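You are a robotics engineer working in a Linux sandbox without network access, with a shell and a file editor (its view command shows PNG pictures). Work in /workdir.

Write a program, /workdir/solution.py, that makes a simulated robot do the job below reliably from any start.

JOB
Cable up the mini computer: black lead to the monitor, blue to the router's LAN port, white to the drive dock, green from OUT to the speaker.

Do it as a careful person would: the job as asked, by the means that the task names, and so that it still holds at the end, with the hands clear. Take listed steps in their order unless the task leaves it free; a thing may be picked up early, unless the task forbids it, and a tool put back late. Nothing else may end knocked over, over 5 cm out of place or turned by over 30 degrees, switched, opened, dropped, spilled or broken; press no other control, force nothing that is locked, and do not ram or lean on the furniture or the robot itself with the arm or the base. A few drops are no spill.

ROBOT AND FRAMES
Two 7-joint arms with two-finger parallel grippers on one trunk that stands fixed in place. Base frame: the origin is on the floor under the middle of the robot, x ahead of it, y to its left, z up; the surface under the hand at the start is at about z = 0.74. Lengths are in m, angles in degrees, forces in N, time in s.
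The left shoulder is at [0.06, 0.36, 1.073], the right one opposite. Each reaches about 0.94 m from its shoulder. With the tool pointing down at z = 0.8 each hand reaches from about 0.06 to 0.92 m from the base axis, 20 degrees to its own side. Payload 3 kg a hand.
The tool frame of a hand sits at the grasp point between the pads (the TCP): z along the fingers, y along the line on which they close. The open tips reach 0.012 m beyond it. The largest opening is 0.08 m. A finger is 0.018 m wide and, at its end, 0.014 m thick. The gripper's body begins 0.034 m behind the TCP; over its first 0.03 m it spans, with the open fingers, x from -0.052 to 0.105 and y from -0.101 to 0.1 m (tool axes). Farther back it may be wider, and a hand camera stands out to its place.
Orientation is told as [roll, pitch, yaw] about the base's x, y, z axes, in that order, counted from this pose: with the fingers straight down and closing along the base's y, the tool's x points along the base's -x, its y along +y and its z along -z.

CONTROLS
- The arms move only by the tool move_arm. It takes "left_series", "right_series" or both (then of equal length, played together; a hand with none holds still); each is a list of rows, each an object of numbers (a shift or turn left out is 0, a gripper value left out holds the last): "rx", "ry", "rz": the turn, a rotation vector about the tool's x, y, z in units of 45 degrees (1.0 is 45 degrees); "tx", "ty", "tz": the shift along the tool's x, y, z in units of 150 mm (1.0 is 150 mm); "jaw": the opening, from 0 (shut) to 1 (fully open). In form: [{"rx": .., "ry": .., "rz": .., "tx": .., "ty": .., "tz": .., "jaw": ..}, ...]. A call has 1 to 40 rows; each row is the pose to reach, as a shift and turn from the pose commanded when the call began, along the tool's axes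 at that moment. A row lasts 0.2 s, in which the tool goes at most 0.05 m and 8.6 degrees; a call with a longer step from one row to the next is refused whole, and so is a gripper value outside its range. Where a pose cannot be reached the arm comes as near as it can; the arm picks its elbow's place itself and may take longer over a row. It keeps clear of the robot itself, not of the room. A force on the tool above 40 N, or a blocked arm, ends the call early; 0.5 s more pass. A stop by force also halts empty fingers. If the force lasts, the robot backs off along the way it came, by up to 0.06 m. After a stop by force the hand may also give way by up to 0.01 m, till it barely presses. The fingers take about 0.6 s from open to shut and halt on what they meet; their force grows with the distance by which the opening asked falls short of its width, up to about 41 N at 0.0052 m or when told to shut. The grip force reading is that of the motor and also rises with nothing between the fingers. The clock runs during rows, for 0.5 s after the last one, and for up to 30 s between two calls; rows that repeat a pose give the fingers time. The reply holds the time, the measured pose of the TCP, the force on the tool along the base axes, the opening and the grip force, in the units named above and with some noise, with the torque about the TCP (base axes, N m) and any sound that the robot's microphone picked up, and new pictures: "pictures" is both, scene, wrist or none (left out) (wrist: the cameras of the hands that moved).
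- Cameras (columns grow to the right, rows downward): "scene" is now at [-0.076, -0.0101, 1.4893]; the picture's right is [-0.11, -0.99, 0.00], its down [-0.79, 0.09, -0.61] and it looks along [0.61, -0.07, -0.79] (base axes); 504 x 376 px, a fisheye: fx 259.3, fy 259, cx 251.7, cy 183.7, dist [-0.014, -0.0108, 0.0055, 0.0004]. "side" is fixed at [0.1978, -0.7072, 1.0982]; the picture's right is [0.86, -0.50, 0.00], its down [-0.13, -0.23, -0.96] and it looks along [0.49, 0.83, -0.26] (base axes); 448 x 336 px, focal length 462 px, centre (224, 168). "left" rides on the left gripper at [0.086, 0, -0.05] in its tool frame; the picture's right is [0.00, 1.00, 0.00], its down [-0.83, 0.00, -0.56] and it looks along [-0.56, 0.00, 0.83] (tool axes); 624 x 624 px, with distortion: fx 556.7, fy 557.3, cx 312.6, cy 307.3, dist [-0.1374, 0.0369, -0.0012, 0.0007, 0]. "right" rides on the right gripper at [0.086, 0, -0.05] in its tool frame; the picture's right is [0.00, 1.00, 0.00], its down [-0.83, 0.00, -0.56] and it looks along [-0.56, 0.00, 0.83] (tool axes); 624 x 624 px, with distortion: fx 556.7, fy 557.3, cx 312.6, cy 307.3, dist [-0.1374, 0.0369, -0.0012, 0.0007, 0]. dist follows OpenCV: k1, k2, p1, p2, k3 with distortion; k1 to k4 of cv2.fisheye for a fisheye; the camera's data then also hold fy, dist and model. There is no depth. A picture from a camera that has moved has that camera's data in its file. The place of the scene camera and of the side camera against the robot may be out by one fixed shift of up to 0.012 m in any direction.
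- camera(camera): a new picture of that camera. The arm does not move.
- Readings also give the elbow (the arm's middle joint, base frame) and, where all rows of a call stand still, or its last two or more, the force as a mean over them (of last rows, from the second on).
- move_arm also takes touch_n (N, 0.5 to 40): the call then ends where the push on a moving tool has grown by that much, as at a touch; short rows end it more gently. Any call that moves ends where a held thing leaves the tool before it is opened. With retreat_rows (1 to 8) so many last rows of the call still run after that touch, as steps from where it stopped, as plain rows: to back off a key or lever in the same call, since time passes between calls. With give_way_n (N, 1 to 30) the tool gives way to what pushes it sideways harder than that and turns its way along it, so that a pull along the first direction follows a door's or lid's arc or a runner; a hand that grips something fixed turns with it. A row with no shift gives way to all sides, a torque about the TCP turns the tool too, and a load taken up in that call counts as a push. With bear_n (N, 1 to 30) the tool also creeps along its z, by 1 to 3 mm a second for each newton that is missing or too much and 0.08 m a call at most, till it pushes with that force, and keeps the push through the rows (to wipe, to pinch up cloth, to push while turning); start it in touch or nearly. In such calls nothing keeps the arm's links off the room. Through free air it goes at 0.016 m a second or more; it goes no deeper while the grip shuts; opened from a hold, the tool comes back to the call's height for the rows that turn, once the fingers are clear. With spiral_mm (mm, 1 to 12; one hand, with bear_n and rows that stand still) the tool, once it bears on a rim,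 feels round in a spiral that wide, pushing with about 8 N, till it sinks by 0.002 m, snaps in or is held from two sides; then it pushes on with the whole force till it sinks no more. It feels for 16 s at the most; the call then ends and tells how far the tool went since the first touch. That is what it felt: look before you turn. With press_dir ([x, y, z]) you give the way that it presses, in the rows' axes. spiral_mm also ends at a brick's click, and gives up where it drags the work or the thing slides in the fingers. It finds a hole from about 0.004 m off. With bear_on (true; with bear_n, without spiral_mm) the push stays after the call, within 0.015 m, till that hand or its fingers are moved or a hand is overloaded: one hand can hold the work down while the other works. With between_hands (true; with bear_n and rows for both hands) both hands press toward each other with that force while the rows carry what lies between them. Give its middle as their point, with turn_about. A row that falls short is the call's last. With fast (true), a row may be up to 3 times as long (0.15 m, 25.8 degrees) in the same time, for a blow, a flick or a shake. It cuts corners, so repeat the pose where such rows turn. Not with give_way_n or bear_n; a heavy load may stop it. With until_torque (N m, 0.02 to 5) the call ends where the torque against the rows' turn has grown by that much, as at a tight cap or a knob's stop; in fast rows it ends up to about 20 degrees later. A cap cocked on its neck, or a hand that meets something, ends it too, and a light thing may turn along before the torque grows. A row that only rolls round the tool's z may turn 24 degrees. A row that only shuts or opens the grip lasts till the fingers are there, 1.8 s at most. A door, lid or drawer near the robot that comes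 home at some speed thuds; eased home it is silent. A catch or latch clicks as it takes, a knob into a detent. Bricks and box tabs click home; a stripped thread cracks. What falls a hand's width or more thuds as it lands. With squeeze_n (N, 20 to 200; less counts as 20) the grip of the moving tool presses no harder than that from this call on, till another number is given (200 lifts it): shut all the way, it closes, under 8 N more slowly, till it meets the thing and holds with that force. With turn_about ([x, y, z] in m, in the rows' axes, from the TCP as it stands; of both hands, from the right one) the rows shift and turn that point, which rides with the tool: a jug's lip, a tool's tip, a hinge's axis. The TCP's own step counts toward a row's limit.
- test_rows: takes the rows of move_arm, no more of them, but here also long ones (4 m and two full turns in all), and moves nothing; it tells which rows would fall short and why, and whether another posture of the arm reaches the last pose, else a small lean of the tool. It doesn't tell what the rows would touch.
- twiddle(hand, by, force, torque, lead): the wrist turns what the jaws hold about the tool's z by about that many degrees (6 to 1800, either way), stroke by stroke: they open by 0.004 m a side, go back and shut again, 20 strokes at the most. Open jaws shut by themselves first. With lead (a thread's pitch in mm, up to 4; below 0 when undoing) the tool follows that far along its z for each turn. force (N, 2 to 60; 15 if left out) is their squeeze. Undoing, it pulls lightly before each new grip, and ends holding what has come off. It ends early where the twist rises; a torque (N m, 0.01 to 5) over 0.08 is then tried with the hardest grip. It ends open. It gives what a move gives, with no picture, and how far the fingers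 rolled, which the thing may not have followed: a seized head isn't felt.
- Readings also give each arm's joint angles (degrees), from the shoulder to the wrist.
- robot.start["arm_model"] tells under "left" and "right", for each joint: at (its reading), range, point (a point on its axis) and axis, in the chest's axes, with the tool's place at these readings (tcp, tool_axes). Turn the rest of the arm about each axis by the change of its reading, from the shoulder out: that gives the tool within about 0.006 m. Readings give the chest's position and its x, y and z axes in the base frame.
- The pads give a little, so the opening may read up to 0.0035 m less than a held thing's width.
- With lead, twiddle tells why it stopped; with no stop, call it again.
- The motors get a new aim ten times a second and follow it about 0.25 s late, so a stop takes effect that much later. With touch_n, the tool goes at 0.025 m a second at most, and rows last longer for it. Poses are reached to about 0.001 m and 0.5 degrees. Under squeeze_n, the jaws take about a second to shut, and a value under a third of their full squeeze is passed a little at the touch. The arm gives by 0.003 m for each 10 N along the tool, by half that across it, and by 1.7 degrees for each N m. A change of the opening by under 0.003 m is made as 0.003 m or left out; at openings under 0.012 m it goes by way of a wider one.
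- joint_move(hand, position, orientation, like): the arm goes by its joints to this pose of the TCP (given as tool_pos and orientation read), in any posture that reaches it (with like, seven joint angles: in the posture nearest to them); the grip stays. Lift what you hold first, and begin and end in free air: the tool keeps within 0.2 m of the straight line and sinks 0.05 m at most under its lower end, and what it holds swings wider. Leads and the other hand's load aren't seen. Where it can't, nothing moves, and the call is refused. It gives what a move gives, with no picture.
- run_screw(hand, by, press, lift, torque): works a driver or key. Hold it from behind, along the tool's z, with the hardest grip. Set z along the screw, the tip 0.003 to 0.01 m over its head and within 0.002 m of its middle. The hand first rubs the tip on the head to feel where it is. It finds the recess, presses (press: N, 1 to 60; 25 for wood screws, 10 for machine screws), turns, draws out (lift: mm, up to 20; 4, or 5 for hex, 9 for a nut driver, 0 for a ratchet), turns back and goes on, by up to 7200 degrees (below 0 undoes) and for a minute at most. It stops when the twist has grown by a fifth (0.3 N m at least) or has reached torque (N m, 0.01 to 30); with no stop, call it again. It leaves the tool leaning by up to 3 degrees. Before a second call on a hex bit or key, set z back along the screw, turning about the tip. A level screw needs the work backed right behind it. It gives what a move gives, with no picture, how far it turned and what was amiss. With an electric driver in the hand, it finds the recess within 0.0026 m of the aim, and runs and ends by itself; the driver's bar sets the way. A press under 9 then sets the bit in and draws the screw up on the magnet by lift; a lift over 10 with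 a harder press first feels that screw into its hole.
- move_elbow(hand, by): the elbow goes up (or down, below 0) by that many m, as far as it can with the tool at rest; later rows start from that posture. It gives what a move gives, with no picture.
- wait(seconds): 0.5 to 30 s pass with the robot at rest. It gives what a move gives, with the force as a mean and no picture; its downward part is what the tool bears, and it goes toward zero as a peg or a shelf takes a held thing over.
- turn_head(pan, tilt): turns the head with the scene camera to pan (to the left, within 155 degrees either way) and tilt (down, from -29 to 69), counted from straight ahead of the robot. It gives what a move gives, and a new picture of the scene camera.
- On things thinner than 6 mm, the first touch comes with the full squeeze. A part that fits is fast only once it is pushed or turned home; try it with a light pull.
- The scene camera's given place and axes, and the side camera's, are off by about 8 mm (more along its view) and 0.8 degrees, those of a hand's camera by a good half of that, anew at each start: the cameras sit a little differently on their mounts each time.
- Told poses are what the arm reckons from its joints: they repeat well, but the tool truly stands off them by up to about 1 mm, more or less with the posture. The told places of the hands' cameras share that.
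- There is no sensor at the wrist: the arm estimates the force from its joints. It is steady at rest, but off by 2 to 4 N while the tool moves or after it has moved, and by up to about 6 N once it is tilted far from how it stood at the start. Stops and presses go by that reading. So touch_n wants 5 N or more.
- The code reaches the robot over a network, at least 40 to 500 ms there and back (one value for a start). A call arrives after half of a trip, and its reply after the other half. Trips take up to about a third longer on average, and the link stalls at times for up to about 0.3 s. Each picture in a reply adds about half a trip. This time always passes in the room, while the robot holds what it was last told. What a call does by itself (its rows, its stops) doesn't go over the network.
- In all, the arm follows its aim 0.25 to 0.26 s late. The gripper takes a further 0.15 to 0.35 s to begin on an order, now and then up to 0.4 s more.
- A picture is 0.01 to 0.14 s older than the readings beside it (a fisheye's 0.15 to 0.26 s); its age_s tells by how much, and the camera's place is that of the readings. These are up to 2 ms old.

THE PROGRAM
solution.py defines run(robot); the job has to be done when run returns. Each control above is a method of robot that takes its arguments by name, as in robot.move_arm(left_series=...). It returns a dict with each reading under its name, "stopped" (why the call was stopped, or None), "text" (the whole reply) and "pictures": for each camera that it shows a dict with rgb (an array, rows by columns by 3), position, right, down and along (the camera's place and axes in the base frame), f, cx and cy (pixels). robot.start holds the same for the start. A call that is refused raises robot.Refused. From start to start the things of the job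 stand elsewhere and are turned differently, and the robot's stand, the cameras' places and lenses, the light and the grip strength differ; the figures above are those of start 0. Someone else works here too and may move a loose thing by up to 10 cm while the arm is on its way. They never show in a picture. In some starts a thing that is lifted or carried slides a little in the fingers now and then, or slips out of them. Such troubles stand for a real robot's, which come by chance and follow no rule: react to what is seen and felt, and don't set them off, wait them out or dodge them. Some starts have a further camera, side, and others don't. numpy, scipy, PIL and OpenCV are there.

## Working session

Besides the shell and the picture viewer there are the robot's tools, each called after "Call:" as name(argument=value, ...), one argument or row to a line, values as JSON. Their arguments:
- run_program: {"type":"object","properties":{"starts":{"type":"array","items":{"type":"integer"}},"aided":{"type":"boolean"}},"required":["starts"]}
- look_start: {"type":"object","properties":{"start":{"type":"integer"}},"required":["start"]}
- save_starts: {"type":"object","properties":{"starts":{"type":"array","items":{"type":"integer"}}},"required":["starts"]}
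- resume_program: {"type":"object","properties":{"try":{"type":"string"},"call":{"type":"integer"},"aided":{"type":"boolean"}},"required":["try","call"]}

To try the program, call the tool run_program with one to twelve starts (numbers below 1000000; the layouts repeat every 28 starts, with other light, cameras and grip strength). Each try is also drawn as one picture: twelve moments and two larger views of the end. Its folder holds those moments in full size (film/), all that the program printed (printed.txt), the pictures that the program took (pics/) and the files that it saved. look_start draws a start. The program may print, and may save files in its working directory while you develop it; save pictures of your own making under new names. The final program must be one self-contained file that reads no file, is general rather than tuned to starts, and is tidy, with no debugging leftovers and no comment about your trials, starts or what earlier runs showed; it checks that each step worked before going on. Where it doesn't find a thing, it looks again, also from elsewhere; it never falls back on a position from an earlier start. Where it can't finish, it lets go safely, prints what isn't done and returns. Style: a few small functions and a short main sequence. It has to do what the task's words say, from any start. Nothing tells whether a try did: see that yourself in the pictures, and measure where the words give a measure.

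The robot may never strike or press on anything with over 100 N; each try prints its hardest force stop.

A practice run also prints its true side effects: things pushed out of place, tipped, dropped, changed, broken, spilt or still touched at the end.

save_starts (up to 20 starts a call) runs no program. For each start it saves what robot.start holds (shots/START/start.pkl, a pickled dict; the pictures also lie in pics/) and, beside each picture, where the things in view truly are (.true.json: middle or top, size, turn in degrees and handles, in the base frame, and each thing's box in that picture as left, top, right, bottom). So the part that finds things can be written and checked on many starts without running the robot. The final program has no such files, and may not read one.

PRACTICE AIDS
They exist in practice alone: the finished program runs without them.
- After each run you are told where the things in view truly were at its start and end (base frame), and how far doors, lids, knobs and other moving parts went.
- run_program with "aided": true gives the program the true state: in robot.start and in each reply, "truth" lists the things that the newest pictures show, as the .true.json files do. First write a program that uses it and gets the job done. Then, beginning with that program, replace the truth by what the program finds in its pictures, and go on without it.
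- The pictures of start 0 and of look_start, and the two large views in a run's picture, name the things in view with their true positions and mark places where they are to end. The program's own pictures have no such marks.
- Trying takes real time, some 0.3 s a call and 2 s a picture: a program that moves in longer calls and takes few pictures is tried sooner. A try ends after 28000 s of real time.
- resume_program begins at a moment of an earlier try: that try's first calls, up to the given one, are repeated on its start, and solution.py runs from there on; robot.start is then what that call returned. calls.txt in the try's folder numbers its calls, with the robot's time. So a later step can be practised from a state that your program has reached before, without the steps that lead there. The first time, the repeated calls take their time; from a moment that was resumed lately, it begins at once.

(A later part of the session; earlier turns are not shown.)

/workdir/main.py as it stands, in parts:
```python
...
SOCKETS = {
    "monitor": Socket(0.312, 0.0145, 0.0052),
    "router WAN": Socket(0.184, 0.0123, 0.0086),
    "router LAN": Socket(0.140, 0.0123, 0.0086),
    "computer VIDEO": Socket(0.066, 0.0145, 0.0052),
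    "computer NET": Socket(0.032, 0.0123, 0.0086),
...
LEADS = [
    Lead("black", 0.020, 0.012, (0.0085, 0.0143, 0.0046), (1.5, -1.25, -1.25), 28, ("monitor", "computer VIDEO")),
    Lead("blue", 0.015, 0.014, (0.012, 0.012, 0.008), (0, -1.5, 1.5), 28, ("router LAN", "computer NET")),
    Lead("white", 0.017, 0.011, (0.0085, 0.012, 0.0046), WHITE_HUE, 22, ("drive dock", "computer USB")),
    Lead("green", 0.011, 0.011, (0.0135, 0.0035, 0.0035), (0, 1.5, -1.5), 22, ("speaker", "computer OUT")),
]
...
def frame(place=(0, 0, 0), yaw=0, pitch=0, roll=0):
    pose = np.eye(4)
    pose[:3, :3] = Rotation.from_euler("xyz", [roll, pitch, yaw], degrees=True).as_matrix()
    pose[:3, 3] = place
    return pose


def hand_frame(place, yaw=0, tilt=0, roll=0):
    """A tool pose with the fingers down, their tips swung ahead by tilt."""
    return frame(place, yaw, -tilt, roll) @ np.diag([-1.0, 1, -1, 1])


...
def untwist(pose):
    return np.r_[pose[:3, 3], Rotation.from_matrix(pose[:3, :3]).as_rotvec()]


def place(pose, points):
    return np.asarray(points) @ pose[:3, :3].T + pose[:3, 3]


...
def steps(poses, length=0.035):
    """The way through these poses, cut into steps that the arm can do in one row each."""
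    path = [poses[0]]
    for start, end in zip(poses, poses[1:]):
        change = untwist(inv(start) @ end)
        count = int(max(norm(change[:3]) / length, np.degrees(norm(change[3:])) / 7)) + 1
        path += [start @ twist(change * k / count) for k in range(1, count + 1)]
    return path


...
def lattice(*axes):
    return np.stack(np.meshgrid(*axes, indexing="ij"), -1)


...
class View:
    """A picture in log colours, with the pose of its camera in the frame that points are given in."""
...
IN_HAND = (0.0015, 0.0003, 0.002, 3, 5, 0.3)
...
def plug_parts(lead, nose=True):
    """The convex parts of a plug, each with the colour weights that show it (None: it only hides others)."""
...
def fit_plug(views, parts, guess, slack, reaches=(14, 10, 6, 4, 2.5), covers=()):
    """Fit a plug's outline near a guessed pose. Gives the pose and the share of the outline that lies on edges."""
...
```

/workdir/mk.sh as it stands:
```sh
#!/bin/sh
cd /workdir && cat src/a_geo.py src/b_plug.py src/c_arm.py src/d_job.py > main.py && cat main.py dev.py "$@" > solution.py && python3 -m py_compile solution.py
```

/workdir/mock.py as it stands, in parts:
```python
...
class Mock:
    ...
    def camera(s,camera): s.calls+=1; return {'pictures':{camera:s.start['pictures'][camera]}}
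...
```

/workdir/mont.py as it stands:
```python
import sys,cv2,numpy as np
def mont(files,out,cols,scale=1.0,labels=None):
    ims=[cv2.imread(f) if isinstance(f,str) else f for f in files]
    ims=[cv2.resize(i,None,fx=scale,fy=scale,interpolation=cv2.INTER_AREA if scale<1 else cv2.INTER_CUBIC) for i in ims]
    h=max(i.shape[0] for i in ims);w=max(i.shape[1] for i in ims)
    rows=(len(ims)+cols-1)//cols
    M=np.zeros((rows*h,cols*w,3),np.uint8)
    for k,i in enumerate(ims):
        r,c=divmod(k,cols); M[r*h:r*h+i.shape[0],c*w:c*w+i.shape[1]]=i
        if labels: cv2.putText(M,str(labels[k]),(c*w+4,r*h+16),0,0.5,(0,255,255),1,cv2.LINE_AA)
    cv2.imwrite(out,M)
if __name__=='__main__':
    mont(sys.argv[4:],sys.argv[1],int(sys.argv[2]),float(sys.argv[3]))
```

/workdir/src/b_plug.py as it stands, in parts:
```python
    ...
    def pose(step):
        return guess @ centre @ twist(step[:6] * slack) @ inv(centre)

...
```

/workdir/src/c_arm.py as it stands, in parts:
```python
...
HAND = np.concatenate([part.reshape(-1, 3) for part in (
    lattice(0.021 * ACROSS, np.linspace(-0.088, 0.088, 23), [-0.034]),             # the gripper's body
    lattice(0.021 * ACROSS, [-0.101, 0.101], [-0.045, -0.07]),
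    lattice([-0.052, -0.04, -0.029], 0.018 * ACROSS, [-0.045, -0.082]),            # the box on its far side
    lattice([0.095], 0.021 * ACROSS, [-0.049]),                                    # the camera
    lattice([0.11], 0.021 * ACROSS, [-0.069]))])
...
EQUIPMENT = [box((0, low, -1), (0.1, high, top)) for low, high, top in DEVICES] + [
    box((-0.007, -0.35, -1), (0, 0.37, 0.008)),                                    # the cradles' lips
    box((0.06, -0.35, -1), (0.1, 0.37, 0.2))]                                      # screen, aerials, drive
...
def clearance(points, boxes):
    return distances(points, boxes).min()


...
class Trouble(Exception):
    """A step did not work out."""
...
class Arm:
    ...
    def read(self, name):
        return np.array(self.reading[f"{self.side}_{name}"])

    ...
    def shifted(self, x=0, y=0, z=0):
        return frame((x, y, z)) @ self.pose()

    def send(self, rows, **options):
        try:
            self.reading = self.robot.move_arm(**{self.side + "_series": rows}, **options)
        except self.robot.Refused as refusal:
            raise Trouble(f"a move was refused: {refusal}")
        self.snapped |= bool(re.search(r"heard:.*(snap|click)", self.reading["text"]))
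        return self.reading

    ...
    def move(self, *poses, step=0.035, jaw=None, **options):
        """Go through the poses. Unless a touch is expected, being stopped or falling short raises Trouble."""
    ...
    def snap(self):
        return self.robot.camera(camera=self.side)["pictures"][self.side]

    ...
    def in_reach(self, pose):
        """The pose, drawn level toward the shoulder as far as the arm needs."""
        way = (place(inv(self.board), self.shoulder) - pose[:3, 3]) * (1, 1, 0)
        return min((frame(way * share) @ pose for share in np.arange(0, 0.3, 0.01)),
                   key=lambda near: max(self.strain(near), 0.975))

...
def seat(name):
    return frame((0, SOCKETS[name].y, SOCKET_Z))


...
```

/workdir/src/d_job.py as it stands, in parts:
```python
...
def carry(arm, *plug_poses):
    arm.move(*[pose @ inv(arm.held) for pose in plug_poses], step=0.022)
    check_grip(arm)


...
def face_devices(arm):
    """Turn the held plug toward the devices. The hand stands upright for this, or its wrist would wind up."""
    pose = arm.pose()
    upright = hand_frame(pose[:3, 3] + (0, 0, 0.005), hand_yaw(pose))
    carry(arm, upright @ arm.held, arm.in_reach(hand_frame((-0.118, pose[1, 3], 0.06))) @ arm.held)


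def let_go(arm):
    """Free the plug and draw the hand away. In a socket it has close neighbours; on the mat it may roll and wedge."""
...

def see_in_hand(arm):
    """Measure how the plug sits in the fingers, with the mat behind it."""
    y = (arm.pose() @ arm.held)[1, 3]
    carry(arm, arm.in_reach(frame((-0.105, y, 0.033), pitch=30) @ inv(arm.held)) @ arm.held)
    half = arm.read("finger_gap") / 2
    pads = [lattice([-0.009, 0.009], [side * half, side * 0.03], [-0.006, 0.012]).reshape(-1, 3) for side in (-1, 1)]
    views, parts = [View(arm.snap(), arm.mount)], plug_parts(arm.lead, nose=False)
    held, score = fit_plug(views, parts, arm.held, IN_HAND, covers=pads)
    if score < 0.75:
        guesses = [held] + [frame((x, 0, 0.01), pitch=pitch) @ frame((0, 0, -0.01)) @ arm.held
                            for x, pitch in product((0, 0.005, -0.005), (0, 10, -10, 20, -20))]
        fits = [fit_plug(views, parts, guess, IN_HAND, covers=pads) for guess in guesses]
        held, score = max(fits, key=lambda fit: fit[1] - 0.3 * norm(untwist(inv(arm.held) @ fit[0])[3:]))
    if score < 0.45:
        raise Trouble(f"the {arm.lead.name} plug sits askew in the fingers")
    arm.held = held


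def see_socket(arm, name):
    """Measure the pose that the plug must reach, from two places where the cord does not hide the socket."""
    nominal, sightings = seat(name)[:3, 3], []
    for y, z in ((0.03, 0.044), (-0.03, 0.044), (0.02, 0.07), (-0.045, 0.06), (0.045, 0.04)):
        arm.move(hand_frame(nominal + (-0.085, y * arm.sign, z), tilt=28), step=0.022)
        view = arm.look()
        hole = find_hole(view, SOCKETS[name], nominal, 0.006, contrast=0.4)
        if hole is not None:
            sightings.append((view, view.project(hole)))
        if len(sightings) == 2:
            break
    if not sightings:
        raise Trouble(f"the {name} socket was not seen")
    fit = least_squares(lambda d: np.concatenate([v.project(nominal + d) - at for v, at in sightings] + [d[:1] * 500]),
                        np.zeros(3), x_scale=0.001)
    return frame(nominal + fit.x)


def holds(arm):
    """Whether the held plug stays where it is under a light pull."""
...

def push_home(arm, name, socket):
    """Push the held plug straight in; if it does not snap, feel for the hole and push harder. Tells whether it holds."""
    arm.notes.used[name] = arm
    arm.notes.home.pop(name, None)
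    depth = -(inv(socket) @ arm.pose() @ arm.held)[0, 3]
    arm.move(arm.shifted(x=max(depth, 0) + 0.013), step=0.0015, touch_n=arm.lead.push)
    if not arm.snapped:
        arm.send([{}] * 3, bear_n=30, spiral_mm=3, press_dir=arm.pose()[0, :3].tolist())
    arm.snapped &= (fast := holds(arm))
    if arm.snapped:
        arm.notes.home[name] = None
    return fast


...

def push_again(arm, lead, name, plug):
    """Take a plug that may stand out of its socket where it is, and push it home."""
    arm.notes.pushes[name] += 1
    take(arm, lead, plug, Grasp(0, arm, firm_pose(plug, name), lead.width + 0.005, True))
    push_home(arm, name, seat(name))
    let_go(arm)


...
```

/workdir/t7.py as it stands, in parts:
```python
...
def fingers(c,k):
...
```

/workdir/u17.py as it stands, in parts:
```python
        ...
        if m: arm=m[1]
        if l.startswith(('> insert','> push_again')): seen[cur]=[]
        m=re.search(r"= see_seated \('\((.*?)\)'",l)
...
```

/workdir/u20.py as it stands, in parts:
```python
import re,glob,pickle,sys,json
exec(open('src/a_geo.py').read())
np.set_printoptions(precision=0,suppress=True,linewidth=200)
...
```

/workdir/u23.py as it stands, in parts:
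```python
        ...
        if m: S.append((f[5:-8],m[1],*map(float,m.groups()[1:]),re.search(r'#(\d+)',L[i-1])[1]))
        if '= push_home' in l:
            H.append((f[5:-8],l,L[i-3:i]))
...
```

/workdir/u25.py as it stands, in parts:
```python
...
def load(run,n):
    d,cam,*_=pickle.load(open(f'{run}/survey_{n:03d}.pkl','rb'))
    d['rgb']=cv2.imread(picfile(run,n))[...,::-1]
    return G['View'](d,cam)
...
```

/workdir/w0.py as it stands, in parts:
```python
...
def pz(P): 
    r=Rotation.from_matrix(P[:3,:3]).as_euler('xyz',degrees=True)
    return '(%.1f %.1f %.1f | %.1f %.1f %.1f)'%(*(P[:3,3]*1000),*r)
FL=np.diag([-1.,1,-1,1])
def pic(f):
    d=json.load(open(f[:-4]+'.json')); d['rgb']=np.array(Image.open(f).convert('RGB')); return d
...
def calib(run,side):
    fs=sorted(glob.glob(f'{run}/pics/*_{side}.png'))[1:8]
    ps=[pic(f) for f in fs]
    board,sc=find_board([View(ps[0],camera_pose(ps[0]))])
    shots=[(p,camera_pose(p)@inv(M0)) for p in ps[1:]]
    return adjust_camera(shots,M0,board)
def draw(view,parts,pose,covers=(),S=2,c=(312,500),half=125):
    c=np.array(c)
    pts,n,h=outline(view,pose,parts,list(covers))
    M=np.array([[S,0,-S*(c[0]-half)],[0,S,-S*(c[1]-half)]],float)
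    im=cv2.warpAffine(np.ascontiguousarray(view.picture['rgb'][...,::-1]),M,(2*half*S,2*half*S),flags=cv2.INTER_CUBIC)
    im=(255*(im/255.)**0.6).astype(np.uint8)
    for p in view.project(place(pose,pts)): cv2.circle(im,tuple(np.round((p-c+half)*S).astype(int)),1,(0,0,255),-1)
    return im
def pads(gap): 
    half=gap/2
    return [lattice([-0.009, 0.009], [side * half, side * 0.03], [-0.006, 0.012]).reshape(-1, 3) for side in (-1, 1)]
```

View /workdir/v/w3.png

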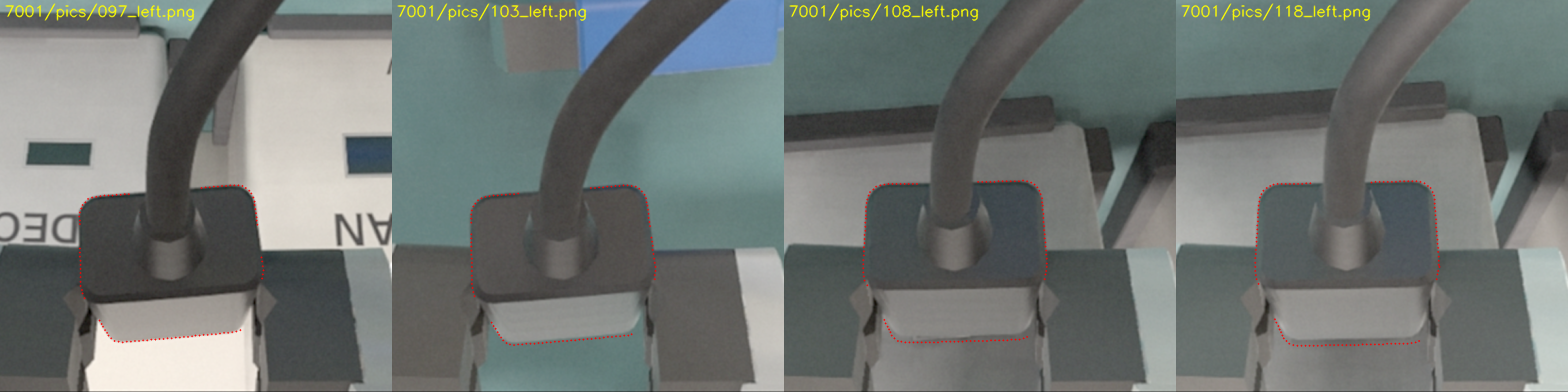

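```bash
cd /workdir && for r in 014 015 016 017 018 019 020 021 022 023 024; do for f in runs/${r}_*/log.txt; do [ -f $f ] && awk -v F=${f:5:13} '/^> (insert|push_again)/{w=$0} /went since/{match($0,/went since the first touch: \[[^]]*\]/); s=substr($0,RSTART+28,RLENGTH-28); h=($0 ~ /snap|click/)?"snap":"-"; pend=1; print F,w,"|",prevpush,"| spiral",s,h} /TOUCH/{prevpush=$1} /= push_home/{if(pend){print "        ",$0}; pend=0}' $f; done; done | cut -c1-170 | paste - - | sed 's/  */ /g; s/= push_home//; s/> insert//; s/np.True_/T/; s/np.False_/F/' | cut -c1-190; echo; cat runs/0{14,15,16,17,18,19,20,21,22,23,24}_*/log.txt 2>/dev/null | grep -c "= push_home"
```

```text
015_start2/lo  left router LAN | #187 | spiral [0.0004, 0.0004, -0.0034] -	015_start2/lo > insert left router LAN | #196 | spiral [0.0001, -0.0016, -0.0033] -
015_start2/lo  left router LAN | #205 | spiral [0.0003, -0.0052, -0.0017] -	015_start2/lo > insert left router LAN | #242 | spiral [0.0006, 0.0004, 0.003] -
015_start2/lo  left router LAN | #251 | spiral [0.0001, -0.0019, 0.0025] -	015_start2/lo > insert left computer NET | #289 | spiral [0.0009, -0.0007, -0.0001] -
015_start2/lo  left computer NET | #298 | spiral [0.0051, 0.0001, 0.0013] snap	015_start2/lo > insert left router LAN | #560 | spiral [0.0059, -0.0007, 0.0056] -
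015_start2/lo  left router LAN | #569 | spiral [0.0066, -0.0006, 0.0067] -	015_start2/lo > insert left router LAN | #611 | spiral [0.0024, -0.0003, 0.001] snap
015_start2/lo > push_again blue router LAN | #623 | spiral [0.0004, -0.0009, 0.0012] -	015_start2/lo > push_again blue router LAN | #633 | spiral [0.0002, 0.0018, -0.0002] -
015_start2/lo > push_again blue router LAN | #643 | spiral [-0.0004, 0.0004, 0.0013] -	015_start2/lo > push_again blue router LAN | #653 | spiral [-0.0001, -0.0012, 0.0001] -
015_start2/lo > push_again blue router LAN | #663 | spiral [0.0004, 0.002, -0.0001] -	015_start2/lo > push_again blue router LAN | #673 | spiral [0.0001, -0.0012, -0.0001] -
015_start2/lo > push_again blue computer NET | #683 | spiral [0.0003, 0.0, 0.0012] -	015_start2/lo > push_again blue computer NET | #693 | spiral [0.0002, -0.0007, -0.0003] -
015_start2/lo > push_again blue computer NET | #705 | spiral [0.0001, 0.0011, 0.0006] -	015_start2/lo > push_again blue computer NET | #726 | spiral [0.0002, 0.0002, 0.0009] -
015_start2/lo > push_again blue computer NET | #736 | spiral [0.0001, 0.0008, 0.0009] -	015_start2/lo > push_again blue computer NET | #746 | spiral [0.0003, -0.0008, -0.0004] -
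015_start2/lo > push_again blue computer NET | #758 | spiral [0.0001, 0.0011, 0.0005] -	015_start2/lo > push_again white computer USB | #772 | spiral [0.0011, 0.0013, 0.0016] -
016_start18/l  left router LAN | #128 | spiral [0.0019, -0.0016, 0.0014] -	  (True, 'NO-SNAP', '(-8.6 -0.7 0.4 | -0.3 2.2 2.2)')
016_start2/lo  left computer NET | #146 | spiral [0.0114, -0.001, 0.0017] snap	  (True, 'SNAP', '(0.3 -0.3 0.0 | 3.6 3.8 0.2)')
017_start209/  right speaker | #254 | spiral [0.0063, -0.0017, 0.0026] snap	  (True, 'SNAP', '(2.4 -0.6 0.6 | -0.0 2.5 0.9)')
017_start306/  left computer OUT | #299 | spiral [0.0054, 0.0005, 0.0023] snap	  (True, 'SNAP', '(-0.1 0.2 1.7 | 0.5 2.7 -0.9)')
017_start414/  right computer USB | #222 | spiral [0.0064, -0.0002, 0.0026] snap	  (True, 'SNAP', '(1.3 0.2 1.7 | -1.2 3.0 1.2)')
018_start1001  left computer VIDEO | #148 | spiral [0.0079, 0.0005, 0.0007] snap	  (True, 'SNAP', '(2.0 0.4 -0.8 | 1.1 2.4 0.1)')
018_start1012  left computer OUT | #369 | spiral [0.0062, 0.0003, 0.0018] snap	  (True, 'SNAP', '(0.2 0.3 1.0 | 1.2 2.2 -0.9)')
018_start1013  left computer VIDEO | #116 | spiral [0.0029, 0.0016, 0.0023] -	  (True, 'NO-SNAP', '(-4.8 1.0 0.6 | -0.7 3.8 -0.9)')
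020_start2038  left computer NET | #146 | spiral [0.0049, 0.0008, 0.0015] snap	  (True, 'SNAP', '(-2.1 0.4 -0.0 | -0.2 3.3 -0.6)')
021_start1022  right computer USB | #356 | spiral [0.0059, -0.0003, 0.0006] snap	  (True, 'SNAP', '(0.1 -0.5 0.6 | -0.5 1.6 -0.6)')
021_start1022 > push_again right white computer USB | #457 | spiral [0.0004, -0.0001, 0.0011] -	  (True, 'NO-SNAP', '(-1.5 0.2 1.5 | -1.0 1.7 0.6)')
021_start1022 > push_again right white computer USB | #469 | spiral [0.0004, -0.0002, 0.0011] -	  (True, 'NO-SNAP', '(0.1 -0.1 1.0 | -0.6 2.4 0.2)')
022_start3009  left computer VIDEO | #146 | spiral [0.0002, -0.0002, 0.0001] -	  (True, 'NO-SNAP', '(-4.8 0.0 -0.5 | -0.1 -0.6 0.5)')
022_start3027  right speaker | #313 | spiral [0.0026, 0.0022, 0.0024] -	  (True, 'NO-SNAP', '(-12.4 2.9 1.0 | -0.0 0.2 -0.1)')
024_start3027  right speaker | #329 | spiral [0.0056, -0.0011, 0.0016] snap	  (True, 'SNAP', '(2.0 0.5 -0.1 | -1.2 0.4 1.9)')
024_start3106  left computer OUT | #404 | spiral [0.001, -0.0003, -0.0035] -	  (False, 'NO-SNAP', '(-15.9 0.4 -4.1 | 0.5 -0.1 0.0)')
024_start3121  left computer OUT | #322 | spiral [0.0067, -0.0011, 0.0019] snap	  (True, 'SNAP', '(-3.5 0.7 0.1 | 1.0 1.9 0.9)')
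024_start3126  left computer OUT | #354 | spiral [0.0055, 0.0004, 0.0013] snap	  (True, 'SNAP', '(-0.8 0.3 0.5 | 0.4 2.7 -0.9)')
024_start3131  left router LAN | #194 | spiral [0.0003, 0.0009, 0.0002] -	  (True, 'NO-SNAP', '(-9.1 0.4 -0.6 | -1.5 1.1 -1.6)')
024_start3131  left computer NET | #286 | spiral [0.0056, -0.0001, 0.0016] snap	  (True, 'SNAP', '(-1.0 -0.0 -0.0 | 1.2 3.2 -0.3)')

375
```

```bash
cd /workdir && cat > solution.py <<'E'
def run(robot):
    print({k:v for k,v in robot.start.items() if k.startswith('right') and 'joint' not in k}, [l for l in robot.start['text'].split('\n') if 'went' in l or 'heard' in l])
    r=robot.camera(camera='right')
    for t in r['truth']:
        if 'green plug' in t['name'] or 'speaker' in t['name']: print({a:b for a,b in t.items() if a!='box'})
E
```

```text
(no output)
```

Call:
resume_program(
  try="025_start5024",
  call=245,
  aided=true,
)

```text
start 5024: the program ran to its end; ended at 424 s after 1 calls; force stops 0; side effects: cab green lead b is still touched; picture: runs/030_start5024/film.png
truly, at the start (base frame, m): black lead middle [0.721, 0.225, 0.749]; black plug middle [0.726, 0.079, 0.752], turned 174.0 degrees; black plug middle [0.684, 0.084, 0.752], turned 174.0 degrees; blue lead middle [0.645, 0.233, 0.749]; blue plug middle [0.65, 0.085, 0.753], turned 174.0 degrees; blue plug middle [0.608, 0.09, 0.753], turned 174.0 degrees; white lead middle [0.595, -0.214, 0.748]; white plug middle [0.632, -0.073, 0.751], turned -6.0 degrees; white plug middle [0.591, -0.068, 0.751], turned -6.0 degrees; green lead middle [0.671, -0.222, 0.748]; green plug middle [0.708, -0.079, 0.751], turned -6.0 degrees; green plug middle [0.667, -0.074, 0.751], turned -6.0 degrees; small monitor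 middle [0.86, 0.297, 0.837], turned -96.0 degrees; door lever middle [0.389, 0.572, 1.021], turned to -0.0 degrees (shut 0.0, open 40.0); router middle [0.843, 0.148, 0.816], turned -96.0 degrees; speaker middle [0.793, -0.306, 0.821], turned -96.0 degrees
truly, at the end (base frame, m): black lead middle [0.677, 0.193, 0.76]; black plug middle [0.773, 0.06, 0.78], turned -98.0 degrees; black plug middle [0.799, 0.303, 0.78], turned -94.0 degrees; blue lead middle [0.639, 0.113, 0.757]; blue plug middle [0.782, 0.132, 0.78], turned -96.0 degrees; blue plug middle [0.771, 0.025, 0.78], turned -98.0 degrees; white lead middle [0.631, -0.122, 0.761]; white plug middle [0.746, -0.171, 0.78], turned -95.0 degrees; white plug middle [0.765, -0.009, 0.78], turned -95.0 degrees; green lead middle [0.644, -0.235, 0.755]; green plug middle [0.709, -0.079, 0.751], turned -6.0 degrees; green plug middle [0.722, -0.3, 0.777], turned -97.0 degrees; speaker middle [0.793, -0.306, 0.821], turned -96.0 degrees; drive dock middle [0.807, -0.177, 0.807], turned -96.0 degrees; door lever middle [0.389, 0.572, 1.021], turned to -0.0 degrees (shut 0.0, open 40.0); teal job board middle [0.738, -0.003, 0.766], turned -96.0 degrees
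truly, parts that move: door lever turns from 0 (shut) to 40 (open) degrees: -0 at the start, -0 to -0 on the way, -0 at the end
{'right_tool_pos': [0.7003, -0.296, 0.7915], 'right_orientation': [-4.3, -29.9, -4.6], 'right_contact_force': [-2.5, -1.4, 0.1], 'right_torque': [0.14, 0.21, -0.1], 'right_finger_gap': 0.0098, 'right_gripper_force': 36.1, 'right_elbow': [0.3091, -0.2579, 1.2578]} []
{'name': 'green plug', 'centre': [0.709, -0.079, 0.751], 'size': [0.011, 0.011, 0.044], 'yaw': -6.0, 'tilt': 90, 'foot_top_z': [0.746, 0.757]}
{'name': 'green plug', 'centre': [0.722, -0.3, 0.777], 'size': [0.011, 0.011, 0.044], 'yaw': -97.0, 'tilt': 86, 'foot_top_z': [0.77, 0.785]}
{'name': 'speaker', 'centre': [0.793, -0.306, 0.821], 'size': [0.1, 0.1, 0.15], 'yaw': -96.0, 'tilt': 0, 'foot_top_z': [0.746, 0.896]}
```

Call:
resume_program(
  try="025_start5024",
  call=244,
  aided=true,
)

```text
start 5024: the program ran to its end; ended at 421 s after 1 calls; force stops 0; side effects: cab green lead b is still touched; picture: runs/031_start5024/film.png
truly, at the start (base frame, m): black lead middle [0.721, 0.225, 0.749]; black plug middle [0.726, 0.079, 0.752], turned 174.0 degrees; black plug middle [0.684, 0.084, 0.752], turned 174.0 degrees; blue lead middle [0.645, 0.233, 0.749]; blue plug middle [0.65, 0.085, 0.753], turned 174.0 degrees; blue plug middle [0.608, 0.09, 0.753], turned 174.0 degrees; white lead middle [0.595, -0.214, 0.748]; white plug middle [0.632, -0.073, 0.751], turned -6.0 degrees; white plug middle [0.591, -0.068, 0.751], turned -6.0 degrees; green lead middle [0.671, -0.222, 0.748]; green plug middle [0.708, -0.079, 0.751], turned -6.0 degrees; green plug middle [0.667, -0.074, 0.751], turned -6.0 degrees; small monitor middle [0.86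, 0.297, 0.837], turned -96.0 degrees; door lever middle [0.389, 0.572, 1.021], turned to -0.0 degrees (shut 0.0, open 40.0); router middle [0.843, 0.148, 0.816], turned -96.0 degrees; speaker middle [0.793, -0.306, 0.821], turned -96.0 degrees
truly, at the end (base frame, m): black lead middle [0.677, 0.193, 0.76]; black plug middle [0.773, 0.06, 0.78], turned -98.0 degrees; black plug middle [0.799, 0.303, 0.78], turned -94.0 degrees; blue lead middle [0.639, 0.113, 0.757]; blue plug middle [0.782, 0.132, 0.78], turned -96.0 degrees; blue plug middle [0.771, 0.025, 0.78], turned -98.0 degrees; white lead middle [0.63, -0.12, 0.761]; white plug middle [0.746, -0.171, 0.78], turned -95.0 degrees; white plug middle [0.765, -0.009, 0.78], turned -95.0 degrees; green lead middle [0.643, -0.234, 0.755]; green plug middle [0.709, -0.078, 0.751], turned -6.0 degrees; green plug middle [0.717, -0.298, 0.778], turned -96.0 degrees; speaker middle [0.793, -0.306, 0.821], turned -96.0 degrees; drive dock middle [0.807, -0.177, 0.807], turned -96.0 degrees; door lever middle [0.389, 0.572, 1.021], turned to -0.0 degrees (shut 0.0, open 40.0); teal job board middle [0.738, -0.003, 0.766], turned -96.0 degrees
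truly, parts that move: door lever turns from 0 (shut) to 40 (open) degrees: -0 at the start, -0 to -0 on the way, -0 at the end
{'right_tool_pos': [0.6953, -0.2948, 0.7924], 'right_orientation': [-4.2, -30.3, -4.5], 'right_contact_force': [-0.4, -0.1, 1.1], 'right_torque': [-0.12, 0.02, -0.07], 'right_finger_gap': 0.0097, 'right_gripper_force': 36.1, 'right_elbow': [0.3071, -0.2569, 1.2598]} []
{'name': 'green plug', 'centre': [0.709, -0.078, 0.751], 'size': [0.011, 0.011, 0.044], 'yaw': -6.0, 'tilt': 90, 'foot_top_z': [0.746, 0.757]}
{'name': 'green plug', 'centre': [0.717, -0.298, 0.778], 'size': [0.011, 0.011, 0.044], 'yaw': -96.0, 'tilt': 86, 'foot_top_z': [0.771, 0.786]}
{'name': 'speaker', 'centre': [0.793, -0.306, 0.821], 'size': [0.1, 0.1, 0.15], 'yaw': -96.0, 'tilt': 0, 'foot_top_z': [0.746, 0.896]}
```

```bash
cd /workdir && cp main.py solution.py && cat > w4.py <<'E'
from w0 import *
run='runs/025_start5024'
mount,board,n=calib(run,'right')
lead=LEADS[3]; parts=plug_parts(lead,nose=False); P=pads(0.0098)
R={r['f'][-13:-10]:r for r in pickle.load(open('hand.pkl','rb')) if '5024' in r['f']}
L=[(f'{run}/pics/280_right.png',R['280']['guess']),(sorted(glob.glob('runs/031_start5024/pics/*_right.png'))[-1],R['298']['guess']),(f'{run}/pics/298_right.png',R['298']['guess']),(f'{run}/pics/315_right.png',R['315']['guess'])]
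ims=[];lab=[];im2=[];lab2=[]
for f,g in L:
    p=pic(f); v=View(p,mount); h,s=fit_plug([v],parts,g,IN_HAND,covers=P)
    print(f[-13:],'guess',pz(FL@g),'fit',pz(FL@h),round(s,2))
    ims.append(draw(v,parts,h,P,c=(312,480),half=144)); lab.append(f[-13:]+' %.2f'%s)
    gs=[frame((x,0,z+0.01),pitch=q)@frame((0,0,-0.01))@L[0][1] for x,z,q in product((0,0.004,-0.004),(0,-0.003,0.003),range(-30,41,10))]
    fits=sorted([fit_plug([v],parts,g,IN_HAND,covers=P) for g in gs],key=lambda f:-f[1])
    for q in fits[:3]: print('      wide',pz(FL@q[0]),round(q[1],2))
    im2.append(draw(v,parts,fits[0][0],P,c=(312,480),half=144)); lab2.append('wide %.2f'%fits[0][1])
mont(ims+im2,'v/w4.png',4,0.68,lab+lab2)
E
python3 w4.py
```

```text
280_right.png guess (22.0 -1.2 -26.8 | 4.7 30.5 0.2) fit (20.2 -0.1 -26.4 | 3.6 30.6 -0.0) 1.0
      wide (20.2 -0.1 -26.4 | 3.6 30.6 -0.0) 1.0
      wide (19.9 -0.1 -26.2 | 4.0 30.7 -0.0) 0.98
      wide (18.5 -0.2 -25.3 | 3.8 31.2 -0.1) 0.98
286_right.png guess (21.0 -0.7 -26.4 | 3.4 30.7 -0.1) fit (18.9 -0.1 -28.5 | 0.7 34.9 -0.0) 0.76
      wide (19.3 -0.3 -30.5 | 2.3 37.6 -0.2) 0.82
      wide (16.7 -0.2 -30.4 | 1.6 40.5 -0.1) 0.77
      wide (17.4 -0.2 -30.8 | 1.3 40.2 -0.1) 0.77
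298_right.png guess (21.0 -0.7 -26.4 | 3.4 30.7 -0.1) fit (18.4 -0.3 -28.6 | 7.9 33.1 0.1) 0.82
      wide (16.1 -0.1 -33.3 | 1.5 45.4 -0.9) 1.0
      wide (16.6 -0.1 -33.8 | 1.2 45.6 -1.0) 1.0
      wide (14.5 -0.1 -31.8 | 3.4 45.0 -0.1) 0.97
315_right.png guess (20.9 -0.4 -29.6 | 6.2 32.6 0.3) fit (18.0 0.0 -28.7 | 3.8 29.3 -0.1) 0.52
      wide (-9.2 0.3 -36.4 | 167.6 87.0 169.4) 0.87
      wide (-10.2 0.3 -37.0 | 173.3 84.1 175.2) 0.87
      wide (-6.7 0.4 -36.6 | 11.4 85.7 12.1) 0.85
```

View /workdir/v/w4.png

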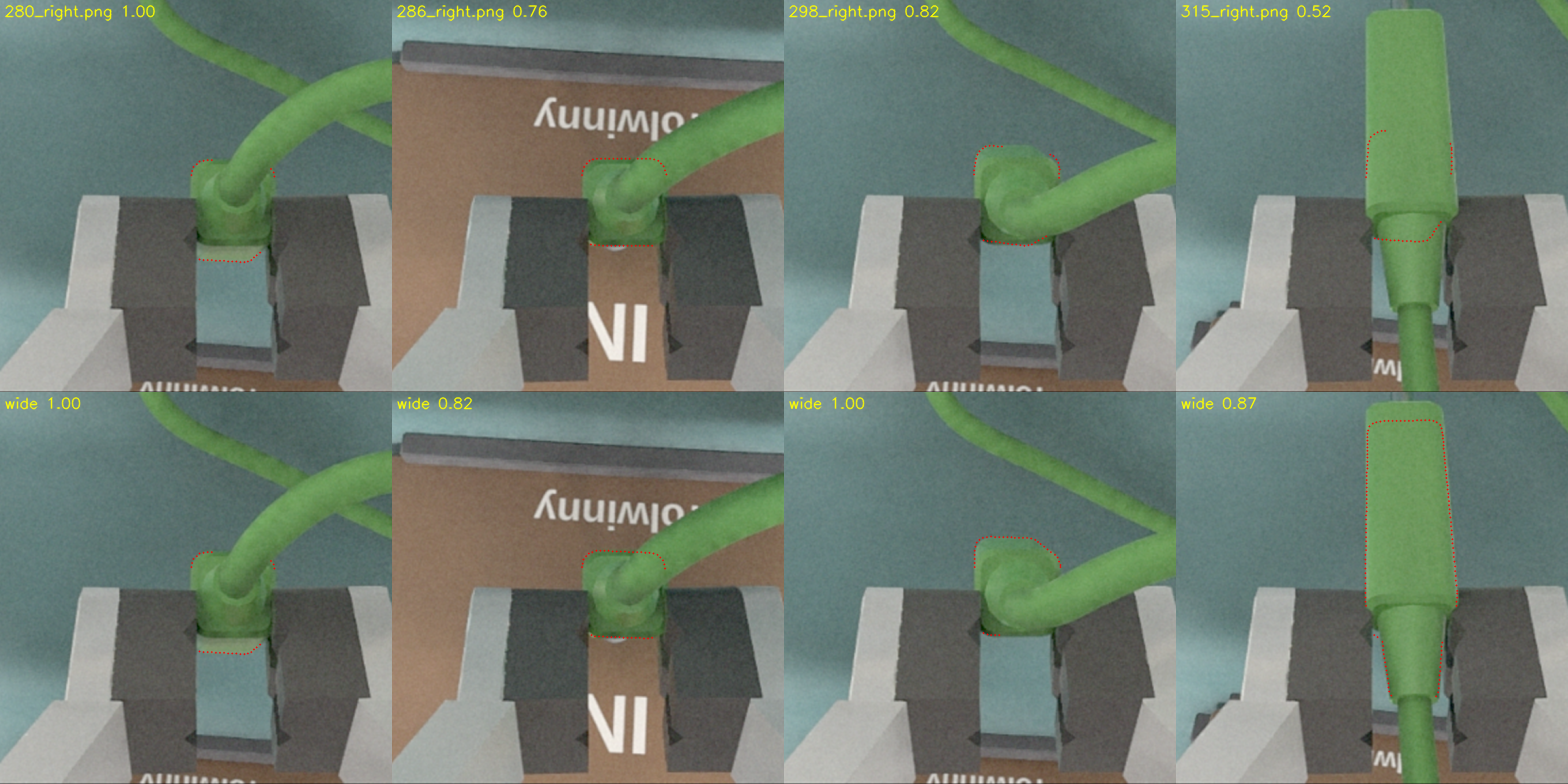

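```bash
cd /workdir && cat > w5.py <<'E'
from w0 import *
from multiprocessing import Pool
L={l.name:l for l in LEADS}
def one(r):
    lead=L[r['lead']]; parts=plug_parts(lead,nose=False); P=pads(lead.width-0.001)
    v=[View(pic(r['f']),r['mount'])]; g=r['guess'].copy(); g[1,3]=0
    h,s=fit_plug(v,parts,g,IN_HAND,covers=P)
    gs=[h]+[frame((x,0,0.01),pitch=q)@frame((0,0,-0.01))@g for x,q in product((0,0.005,-0.005),(0,10,-10,20,-20,-40))]
    fits=[fit_plug(v,parts,q,IN_HAND,covers=P) for q in gs]
    H,S=max(fits,key=lambda fit:fit[1]-0.3*norm(untwist(inv(g)@fit[0])[3:]))
    ang=lambda a,b:np.degrees(norm(untwist(inv(a)@b)[3:]))
    tip=np.array([lead.nose[0],0,0]); d=(place(inv(h)@H,tip)-tip)*1000
    return r['f'][9:],r['lead'],s,ang(g,h),S,ang(g,H),d
if __name__=='__main__':
    R=pickle.load(open('hand.pkl','rb'))
    with Pool(2) as p: O=p.map(one,R)
    A=np.array([o[2:6] for o in O]); np.set_printoptions(precision=2)
    for n,c in zip(('score','turn','multi score','multi turn'),A.T): print(n,np.percentile(c,[0,2,10,50,90,98,100]))
    for o in O:
        if o[2]<0.7 or o[5]>7 or norm(o[6][1:])>0.6: print(o[0],o[1],'%.2f %.1f | %.2f %.1f'%o[2:6],o[6])
    print('pitch sign',pz(FL@frame(pitch=-40)@R[0]['guess']),pz(FL@R[0]['guess']))
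E
OMP_NUM_THREADS=1 python3 w5.py
```

```text
score [0.02 0.07 0.75 0.88 1.   1.   1.  ]
turn [0.14 0.24 0.51 1.38 3.78 6.33 8.25]
multi score [0.12 0.46 0.78 0.91 1.   1.   1.  ]
multi turn [ 0.09  0.26  0.54  1.45  5.3  17.93 19.15]
start5014/pics/252_right.png white 0.08 4.7 | 0.46 19.0 [ -3.83   1.06 -17.3 ]
start5017/pics/251_right.png white 0.08 6.4 | 0.47 17.8 [ -3.03   0.21 -14.98]
start5024/pics/298_right.png green 0.77 1.4 | 1.00 15.1 [-0.17 -0.61 -8.5 ]
start5024/pics/315_right.png green 0.52 4.9 | 0.72 6.9 [-1.35 -0.08 -4.42]
start5028/pics/249_right.png white 0.06 1.6 | 0.44 17.1 [ -3.61  -0.07 -17.86]
start5029/pics/247_right.png white 0.02 0.9 | 0.45 18.9 [ -4.29   0.36 -17.12]
start5036/pics/245_right.png white 0.07 1.1 | 0.92 2.7 [-4.05 -1.19 -5.55]
start5037/pics/246_right.png white 0.15 4.2 | 0.46 19.1 [ -4.3    0.76 -16.29]
start5037/pics/104_left.png black 0.89 1.4 | 0.93 2.1 [-0.75 -1.33  0.12]
start5039/pics/108_left.png black 0.80 1.4 | 0.82 2.0 [-0.01  0.61  0.01]
start7001/pics/103_left.png black 0.63 1.1 | 0.63 1.1 [0. 0. 0.]
start7001/pics/122_left.png black 0.41 6.7 | 0.53 18.0 [ 5.69  0.66 -6.02]
start7001/pics/142_left.png black 0.51 1.7 | 0.51 1.7 [0. 0. 0.]
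start7001/pics/228_left.png black 0.40 3.4 | 0.58 5.5 [ 4.31 -0.08 -2.09]
start7003/pics/217_right.png white 0.08 3.7 | 0.12 7.4 [ 0.01 -0.07 -2.31]
start7003/pics/309_right.png green 0.77 7.1 | 0.77 7.1 [-0.  0.  0.]
start7003/pics/104_left.png black 0.90 8.3 | 0.98 8.0 [-0.25 -0.38  0.07]
start7004/pics/247_right.png white 0.05 4.4 | 0.70 7.1 [-4.54  0.38 -3.77]
start7004/pics/281_right.png green 0.84 0.5 | 0.85 3.0 [ 0.73 -0.01 -0.81]
start7006/pics/254_right.png white 0.10 1.8 | 0.69 11.9 [-5.58 -0.04 -8.27]
start7007/pics/248_right.png white 0.04 5.1 | 0.62 6.8 [-5.21  0.73 -9.61]
start7007/pics/106_left.png black 0.84 3.0 | 0.93 2.7 [-0.64 -0.74  0.13]
start7011/pics/065_left.png black 0.80 0.4 | 0.87 0.8 [ 0.82  0.58 -0.23]
pitch sign (22.7 0.2 -0.2 | -0.0 -25.0 -0.3) (17.3 0.2 -14.7 | -0.2 15.0 -0.3)
```

```bash
cd /workdir && cat > w6.py <<'E'
from w0 import *
L={l.name:l for l in LEADS}
R=pickle.load(open('hand.pkl','rb'))
ims=[];lab=[]
for key in ('5014/pics/252','5028/pics/249','7003/pics/217','7004/pics/247','7001/pics/228','7003/pics/104'):
    r=[r for r in R if key in r['f']][0]; lead=L[r['lead']]; parts=plug_parts(lead,nose=False); P=pads(lead.width-0.001)
    v=View(pic(r['f']),r['mount']); print(key,r['name'],pz(FL@r['guess']))
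    g=r['guess'].copy(); g[1,3]=0
    ims.append(draw(v,parts,g,P,c=(312,480),half=144)); lab.append(key)
mont(ims,'v/w6.png',6,0.45,lab)
E
python3 w6.py
```

```text
5014/pics/252 computer USB (35.7 14.8 -11.1 | 0.1 15.3 -0.5)
5028/pics/249 computer USB (34.9 13.8 -9.9 | 0.3 15.1 -0.3)
7003/pics/217 drive dock (35.4 11.8 -10.4 | 0.2 15.0 -0.1)
7004/pics/247 computer USB (27.0 8.6 -13.0 | -1.8 15.3 0.3)
7001/pics/228 computer VIDEO (16.3 1.0 -16.4 | 2.0 21.0 -0.2)
7003/pics/104 computer VIDEO (20.9 0.3 -19.6 | -6.2 14.9 0.3)
```

View /workdir/v/w6.png

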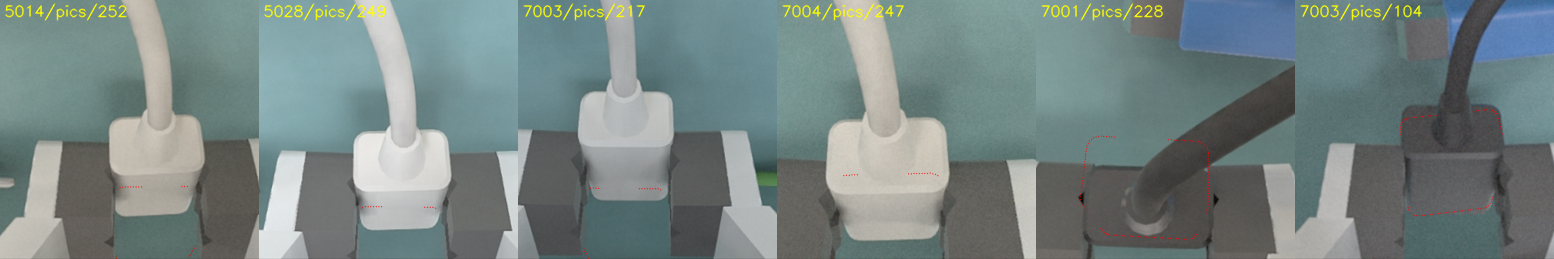

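```bash
cd /workdir && python3 - <<'E'
p='src/d_job.py'; s=open(p).read()
old=s[s.index('def see_in_hand(arm):'):s.index('def see_socket(')]
new='''def see_in_hand(arm, thorough):
    """Measure how the plug sits in the fingers, with the mat behind it."""
    y = (arm.pose() @ arm.held)[1, 3]
    carry(arm, arm.in_reach(frame((-0.105, y, 0.033), pitch=30) @ inv(arm.held)) @ arm.held)
    half = arm.read("finger_gap") / 2
    pads = [lattice([-0.009, 0.009], [side * half, side * 0.03], [-0.006, 0.012]).reshape(-1, 3) for side in (-1, 1)]
    views, parts = [View(arm.snap(), arm.mount)], plug_parts(arm.lead, nose=False)
    held, score = fit_plug(views, parts, arm.held, IN_HAND, covers=pads)
    if thorough or score < 0.75:
        guesses = [held] + [frame((x, 0, 0.01 + z), pitch=pitch) @ frame((0, 0, -0.01)) @ arm.held
                            for x, z, pitch in product((0, 0.005, -0.005), (0, -0.004), (0, 10, -10, 20, -20, 40))]
        fits = [fit_plug(views, parts, guess, IN_HAND, covers=pads) for guess in guesses]
        held, score = max(fits, key=lambda fit: fit[1] - turn_between(arm.held, fit[0]) / 200)
    if score < 0.55:
        raise Trouble(f"the {arm.lead.name} plug sits askew in the fingers")
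    arm.held = held


'''
s=s.replace(old,new)
old=s[s.index('def push_home('):s.index('def push_again(')]
new='''def push_home(arm, name, socket, insist=True):
    """Push the held plug straight in; if it does not snap, feel for the hole and push harder. Tells whether it holds.

    Without insisting, give up where the plug stops well short: it may have slid in the fingers."""
    def way_left():
        return -(inv(socket) @ arm.pose() @ arm.held)[0, 3]

    arm.notes.used[name] = arm
    arm.notes.home.pop(name, None)
    arm.move(arm.shifted(x=max(way_left(), 0) + 0.013), step=0.0015, touch_n=arm.lead.push)
    if not arm.snapped:
        if way_left() > 0.0035 and not insist:
            return False
        arm.send([{}] * 3, bear_n=30, spiral_mm=3, press_dir=arm.pose()[0, :3].tolist())
    arm.snapped &= (fast := holds(arm))
    if arm.snapped:
        arm.notes.home[name] = None
    return fast


def insert(arm, name):
    """Bring the held plug to the socket, plug it in and let go."""
    gripped = arm.held
    face_devices(arm)
    for again in (False, True, True):
        carry(arm, hand_frame((-0.11, SOCKETS[name].y, 0.062), tilt=10) @ arm.held)
        socket = see_socket(arm, name)
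        carry(arm, socket @ frame((-0.085, 0, 0.008)))
        see_in_hand(arm, thorough=again)
        if turn_between(gripped, arm.held) > 13 or clearance(place(seat(name) @ inv(arm.held), HAND), EQUIPMENT) < 0.001:
            raise Trouble(f"the {arm.lead.name} plug has slid too far in the fingers")
        carry(arm, socket @ frame((-0.075, 0, 0.004)), socket @ frame((-arm.lead.nose[0] - 0.015, 0, 0)))
        for gap in (0.007, 0.003):
            carry(arm, socket @ frame((-arm.lead.nose[0] - gap, 0, 0)))
        arm.notes.pushes[name] = 0
        if push_home(arm, name, socket, insist=again) or not draw_back(arm):
            return let_go(arm)
    raise Trouble(f"the {arm.lead.name} plug did not go in")


def draw_back(arm):
    """Draw the held plug away from the socket, unless it sticks there. Tells whether it came free."""
    goal = arm.shifted(x=-0.025)
    arm.move(goal, step=0.002, touch_n=12)
    arm.snapped = False
    return arm.pose()[0, 3] < goal[0, 3] + 0.005


'''
s=s.replace(old,new); open(p,'w').write(s)
p='src/a_geo.py'; s=open(p).read()
s=s.replace('''def place(pose, points):''','''def turn_between(one, other):
    return np.degrees(norm(untwist(inv(one) @ other)[3:]))


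def place(pose, points):''')
s=s.replace('int(max(norm(change[:3]) / length, np.degrees(norm(change[3:])) / 7)) + 1','int(max(norm(change[:3]) / length, turn_between(start, end) / 7)) + 1')
open(p,'w').write(s)
E
cat src/a_geo.py src/b_plug.py src/c_arm.py src/d_job.py > main.py && diff <(cat old/main_025.py) main.py | grep -c '^[<>]'
cat > w5.py <<'E'
from w0 import *
import time
from multiprocessing import Pool
L={l.name:l for l in LEADS}
def one(r):
    lead=L[r['lead']]; parts=plug_parts(lead,nose=False); P=pads(lead.width-0.001)
    v=[View(pic(r['f']),r['mount'])]; g=r['guess'].copy()
    if abs(g[1,3])>0.004: g[:3,3]=(FL@frame((0.0174,0,-0.0144)))[:3,3]
    g[1,3]=0
    h,s=fit_plug(v,parts,g,IN_HAND,covers=P); t=time.process_time()
    gs=[h]+[frame((x,0,0.01+z),pitch=q)@frame((0,0,-0.01))@g for x,z,q in product((0,0.005,-0.005),(0,-0.004),(0,10,-10,20,-20,40))]
    fits=[fit_plug(v,parts,q,IN_HAND,covers=P) for q in gs]
    H,S=max(fits,key=lambda fit:fit[1]-turn_between(g,fit[0])/200)
    tip=np.array([lead.nose[0],0,0]); d=(place(inv(h)@H,tip)-tip)*1000
    return r['f'][9:],r['lead'],s,turn_between(g,h),S,turn_between(g,H),d,time.process_time()-t
if __name__=='__main__':
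    R=pickle.load(open('hand.pkl','rb'))
    with Pool(2) as p: O=p.map(one,R)
    A=np.array([o[2:6]+o[7:] for o in O]); np.set_printoptions(precision=2)
    for n,c in zip(('score','turn','multi score','multi turn','time'),A.T): print(n,np.percentile(c,[0,2,10,50,90,98,100]))
    for o in O:
        if o[2]<0.7 or o[5]>7 or norm(o[6][1:])>0.6: print(o[0],o[1],'%.2f %.1f | %.2f %.1f'%o[2:6],o[6])
E
OMP_NUM_THREADS=1 python3 w5.py
```

```text
46
score [0.32 0.51 0.79 0.89 1.   1.   1.  ]
turn [ 0.14  0.24  0.48  1.33  3.51  6.95 10.25]
multi score [0.53 0.69 0.83 0.92 1.   1.   1.  ]
multi turn [ 0.09  0.26  0.46  1.34  3.59  7.68 42.52]
time [0.35 0.38 0.4  0.47 0.51 0.53 0.54]
start5024/pics/298_right.png green 0.77 1.4 | 1.00 15.1 [-0.17 -0.61 -8.5 ]
start5024/pics/315_right.png green 0.52 4.9 | 0.72 6.9 [-1.35 -0.08 -4.42]
start5037/pics/104_left.png black 0.89 1.4 | 0.93 2.1 [-0.75 -1.33  0.12]
start5039/pics/108_left.png black 0.80 1.4 | 0.82 2.0 [-0.01  0.61  0.01]
start7001/pics/103_left.png black 0.63 1.1 | 0.65 1.0 [-0.32 -0.02  0.03]
start7001/pics/122_left.png black 0.41 6.7 | 0.82 42.5 [ -7.83   1.17 -19.49]
start7001/pics/142_left.png black 0.51 1.7 | 0.53 1.7 [-0.17 -0.01  0.03]
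start7001/pics/228_left.png black 0.40 3.4 | 0.60 5.6 [ 4.04 -0.05 -2.05]
start7003/pics/217_right.png white 0.57 10.3 | 1.00 1.6 [-0.44  0.18 -5.16]
start7003/pics/104_left.png black 0.90 8.3 | 0.98 8.0 [-0.25 -0.38  0.07]
start7004/pics/281_right.png green 0.84 0.5 | 0.85 3.0 [ 0.73 -0.01 -0.81]
start7007/pics/248_right.png white 0.64 9.0 | 0.97 0.8 [-0.42  0.14 -5.09]
start7007/pics/106_left.png black 0.84 3.0 | 0.93 2.7 [-0.64 -0.74  0.13]
start7009/pics/247_right.png white 0.32 3.8 | 0.68 9.4 [0.08 0.06 1.  ]
start7009/pics/280_right.png green 0.80 2.0 | 0.83 1.1 [-3.03  0.07  1.72]
start7011/pics/065_left.png black 0.80 0.4 | 0.87 0.8 [ 0.82  0.58 -0.23]
```

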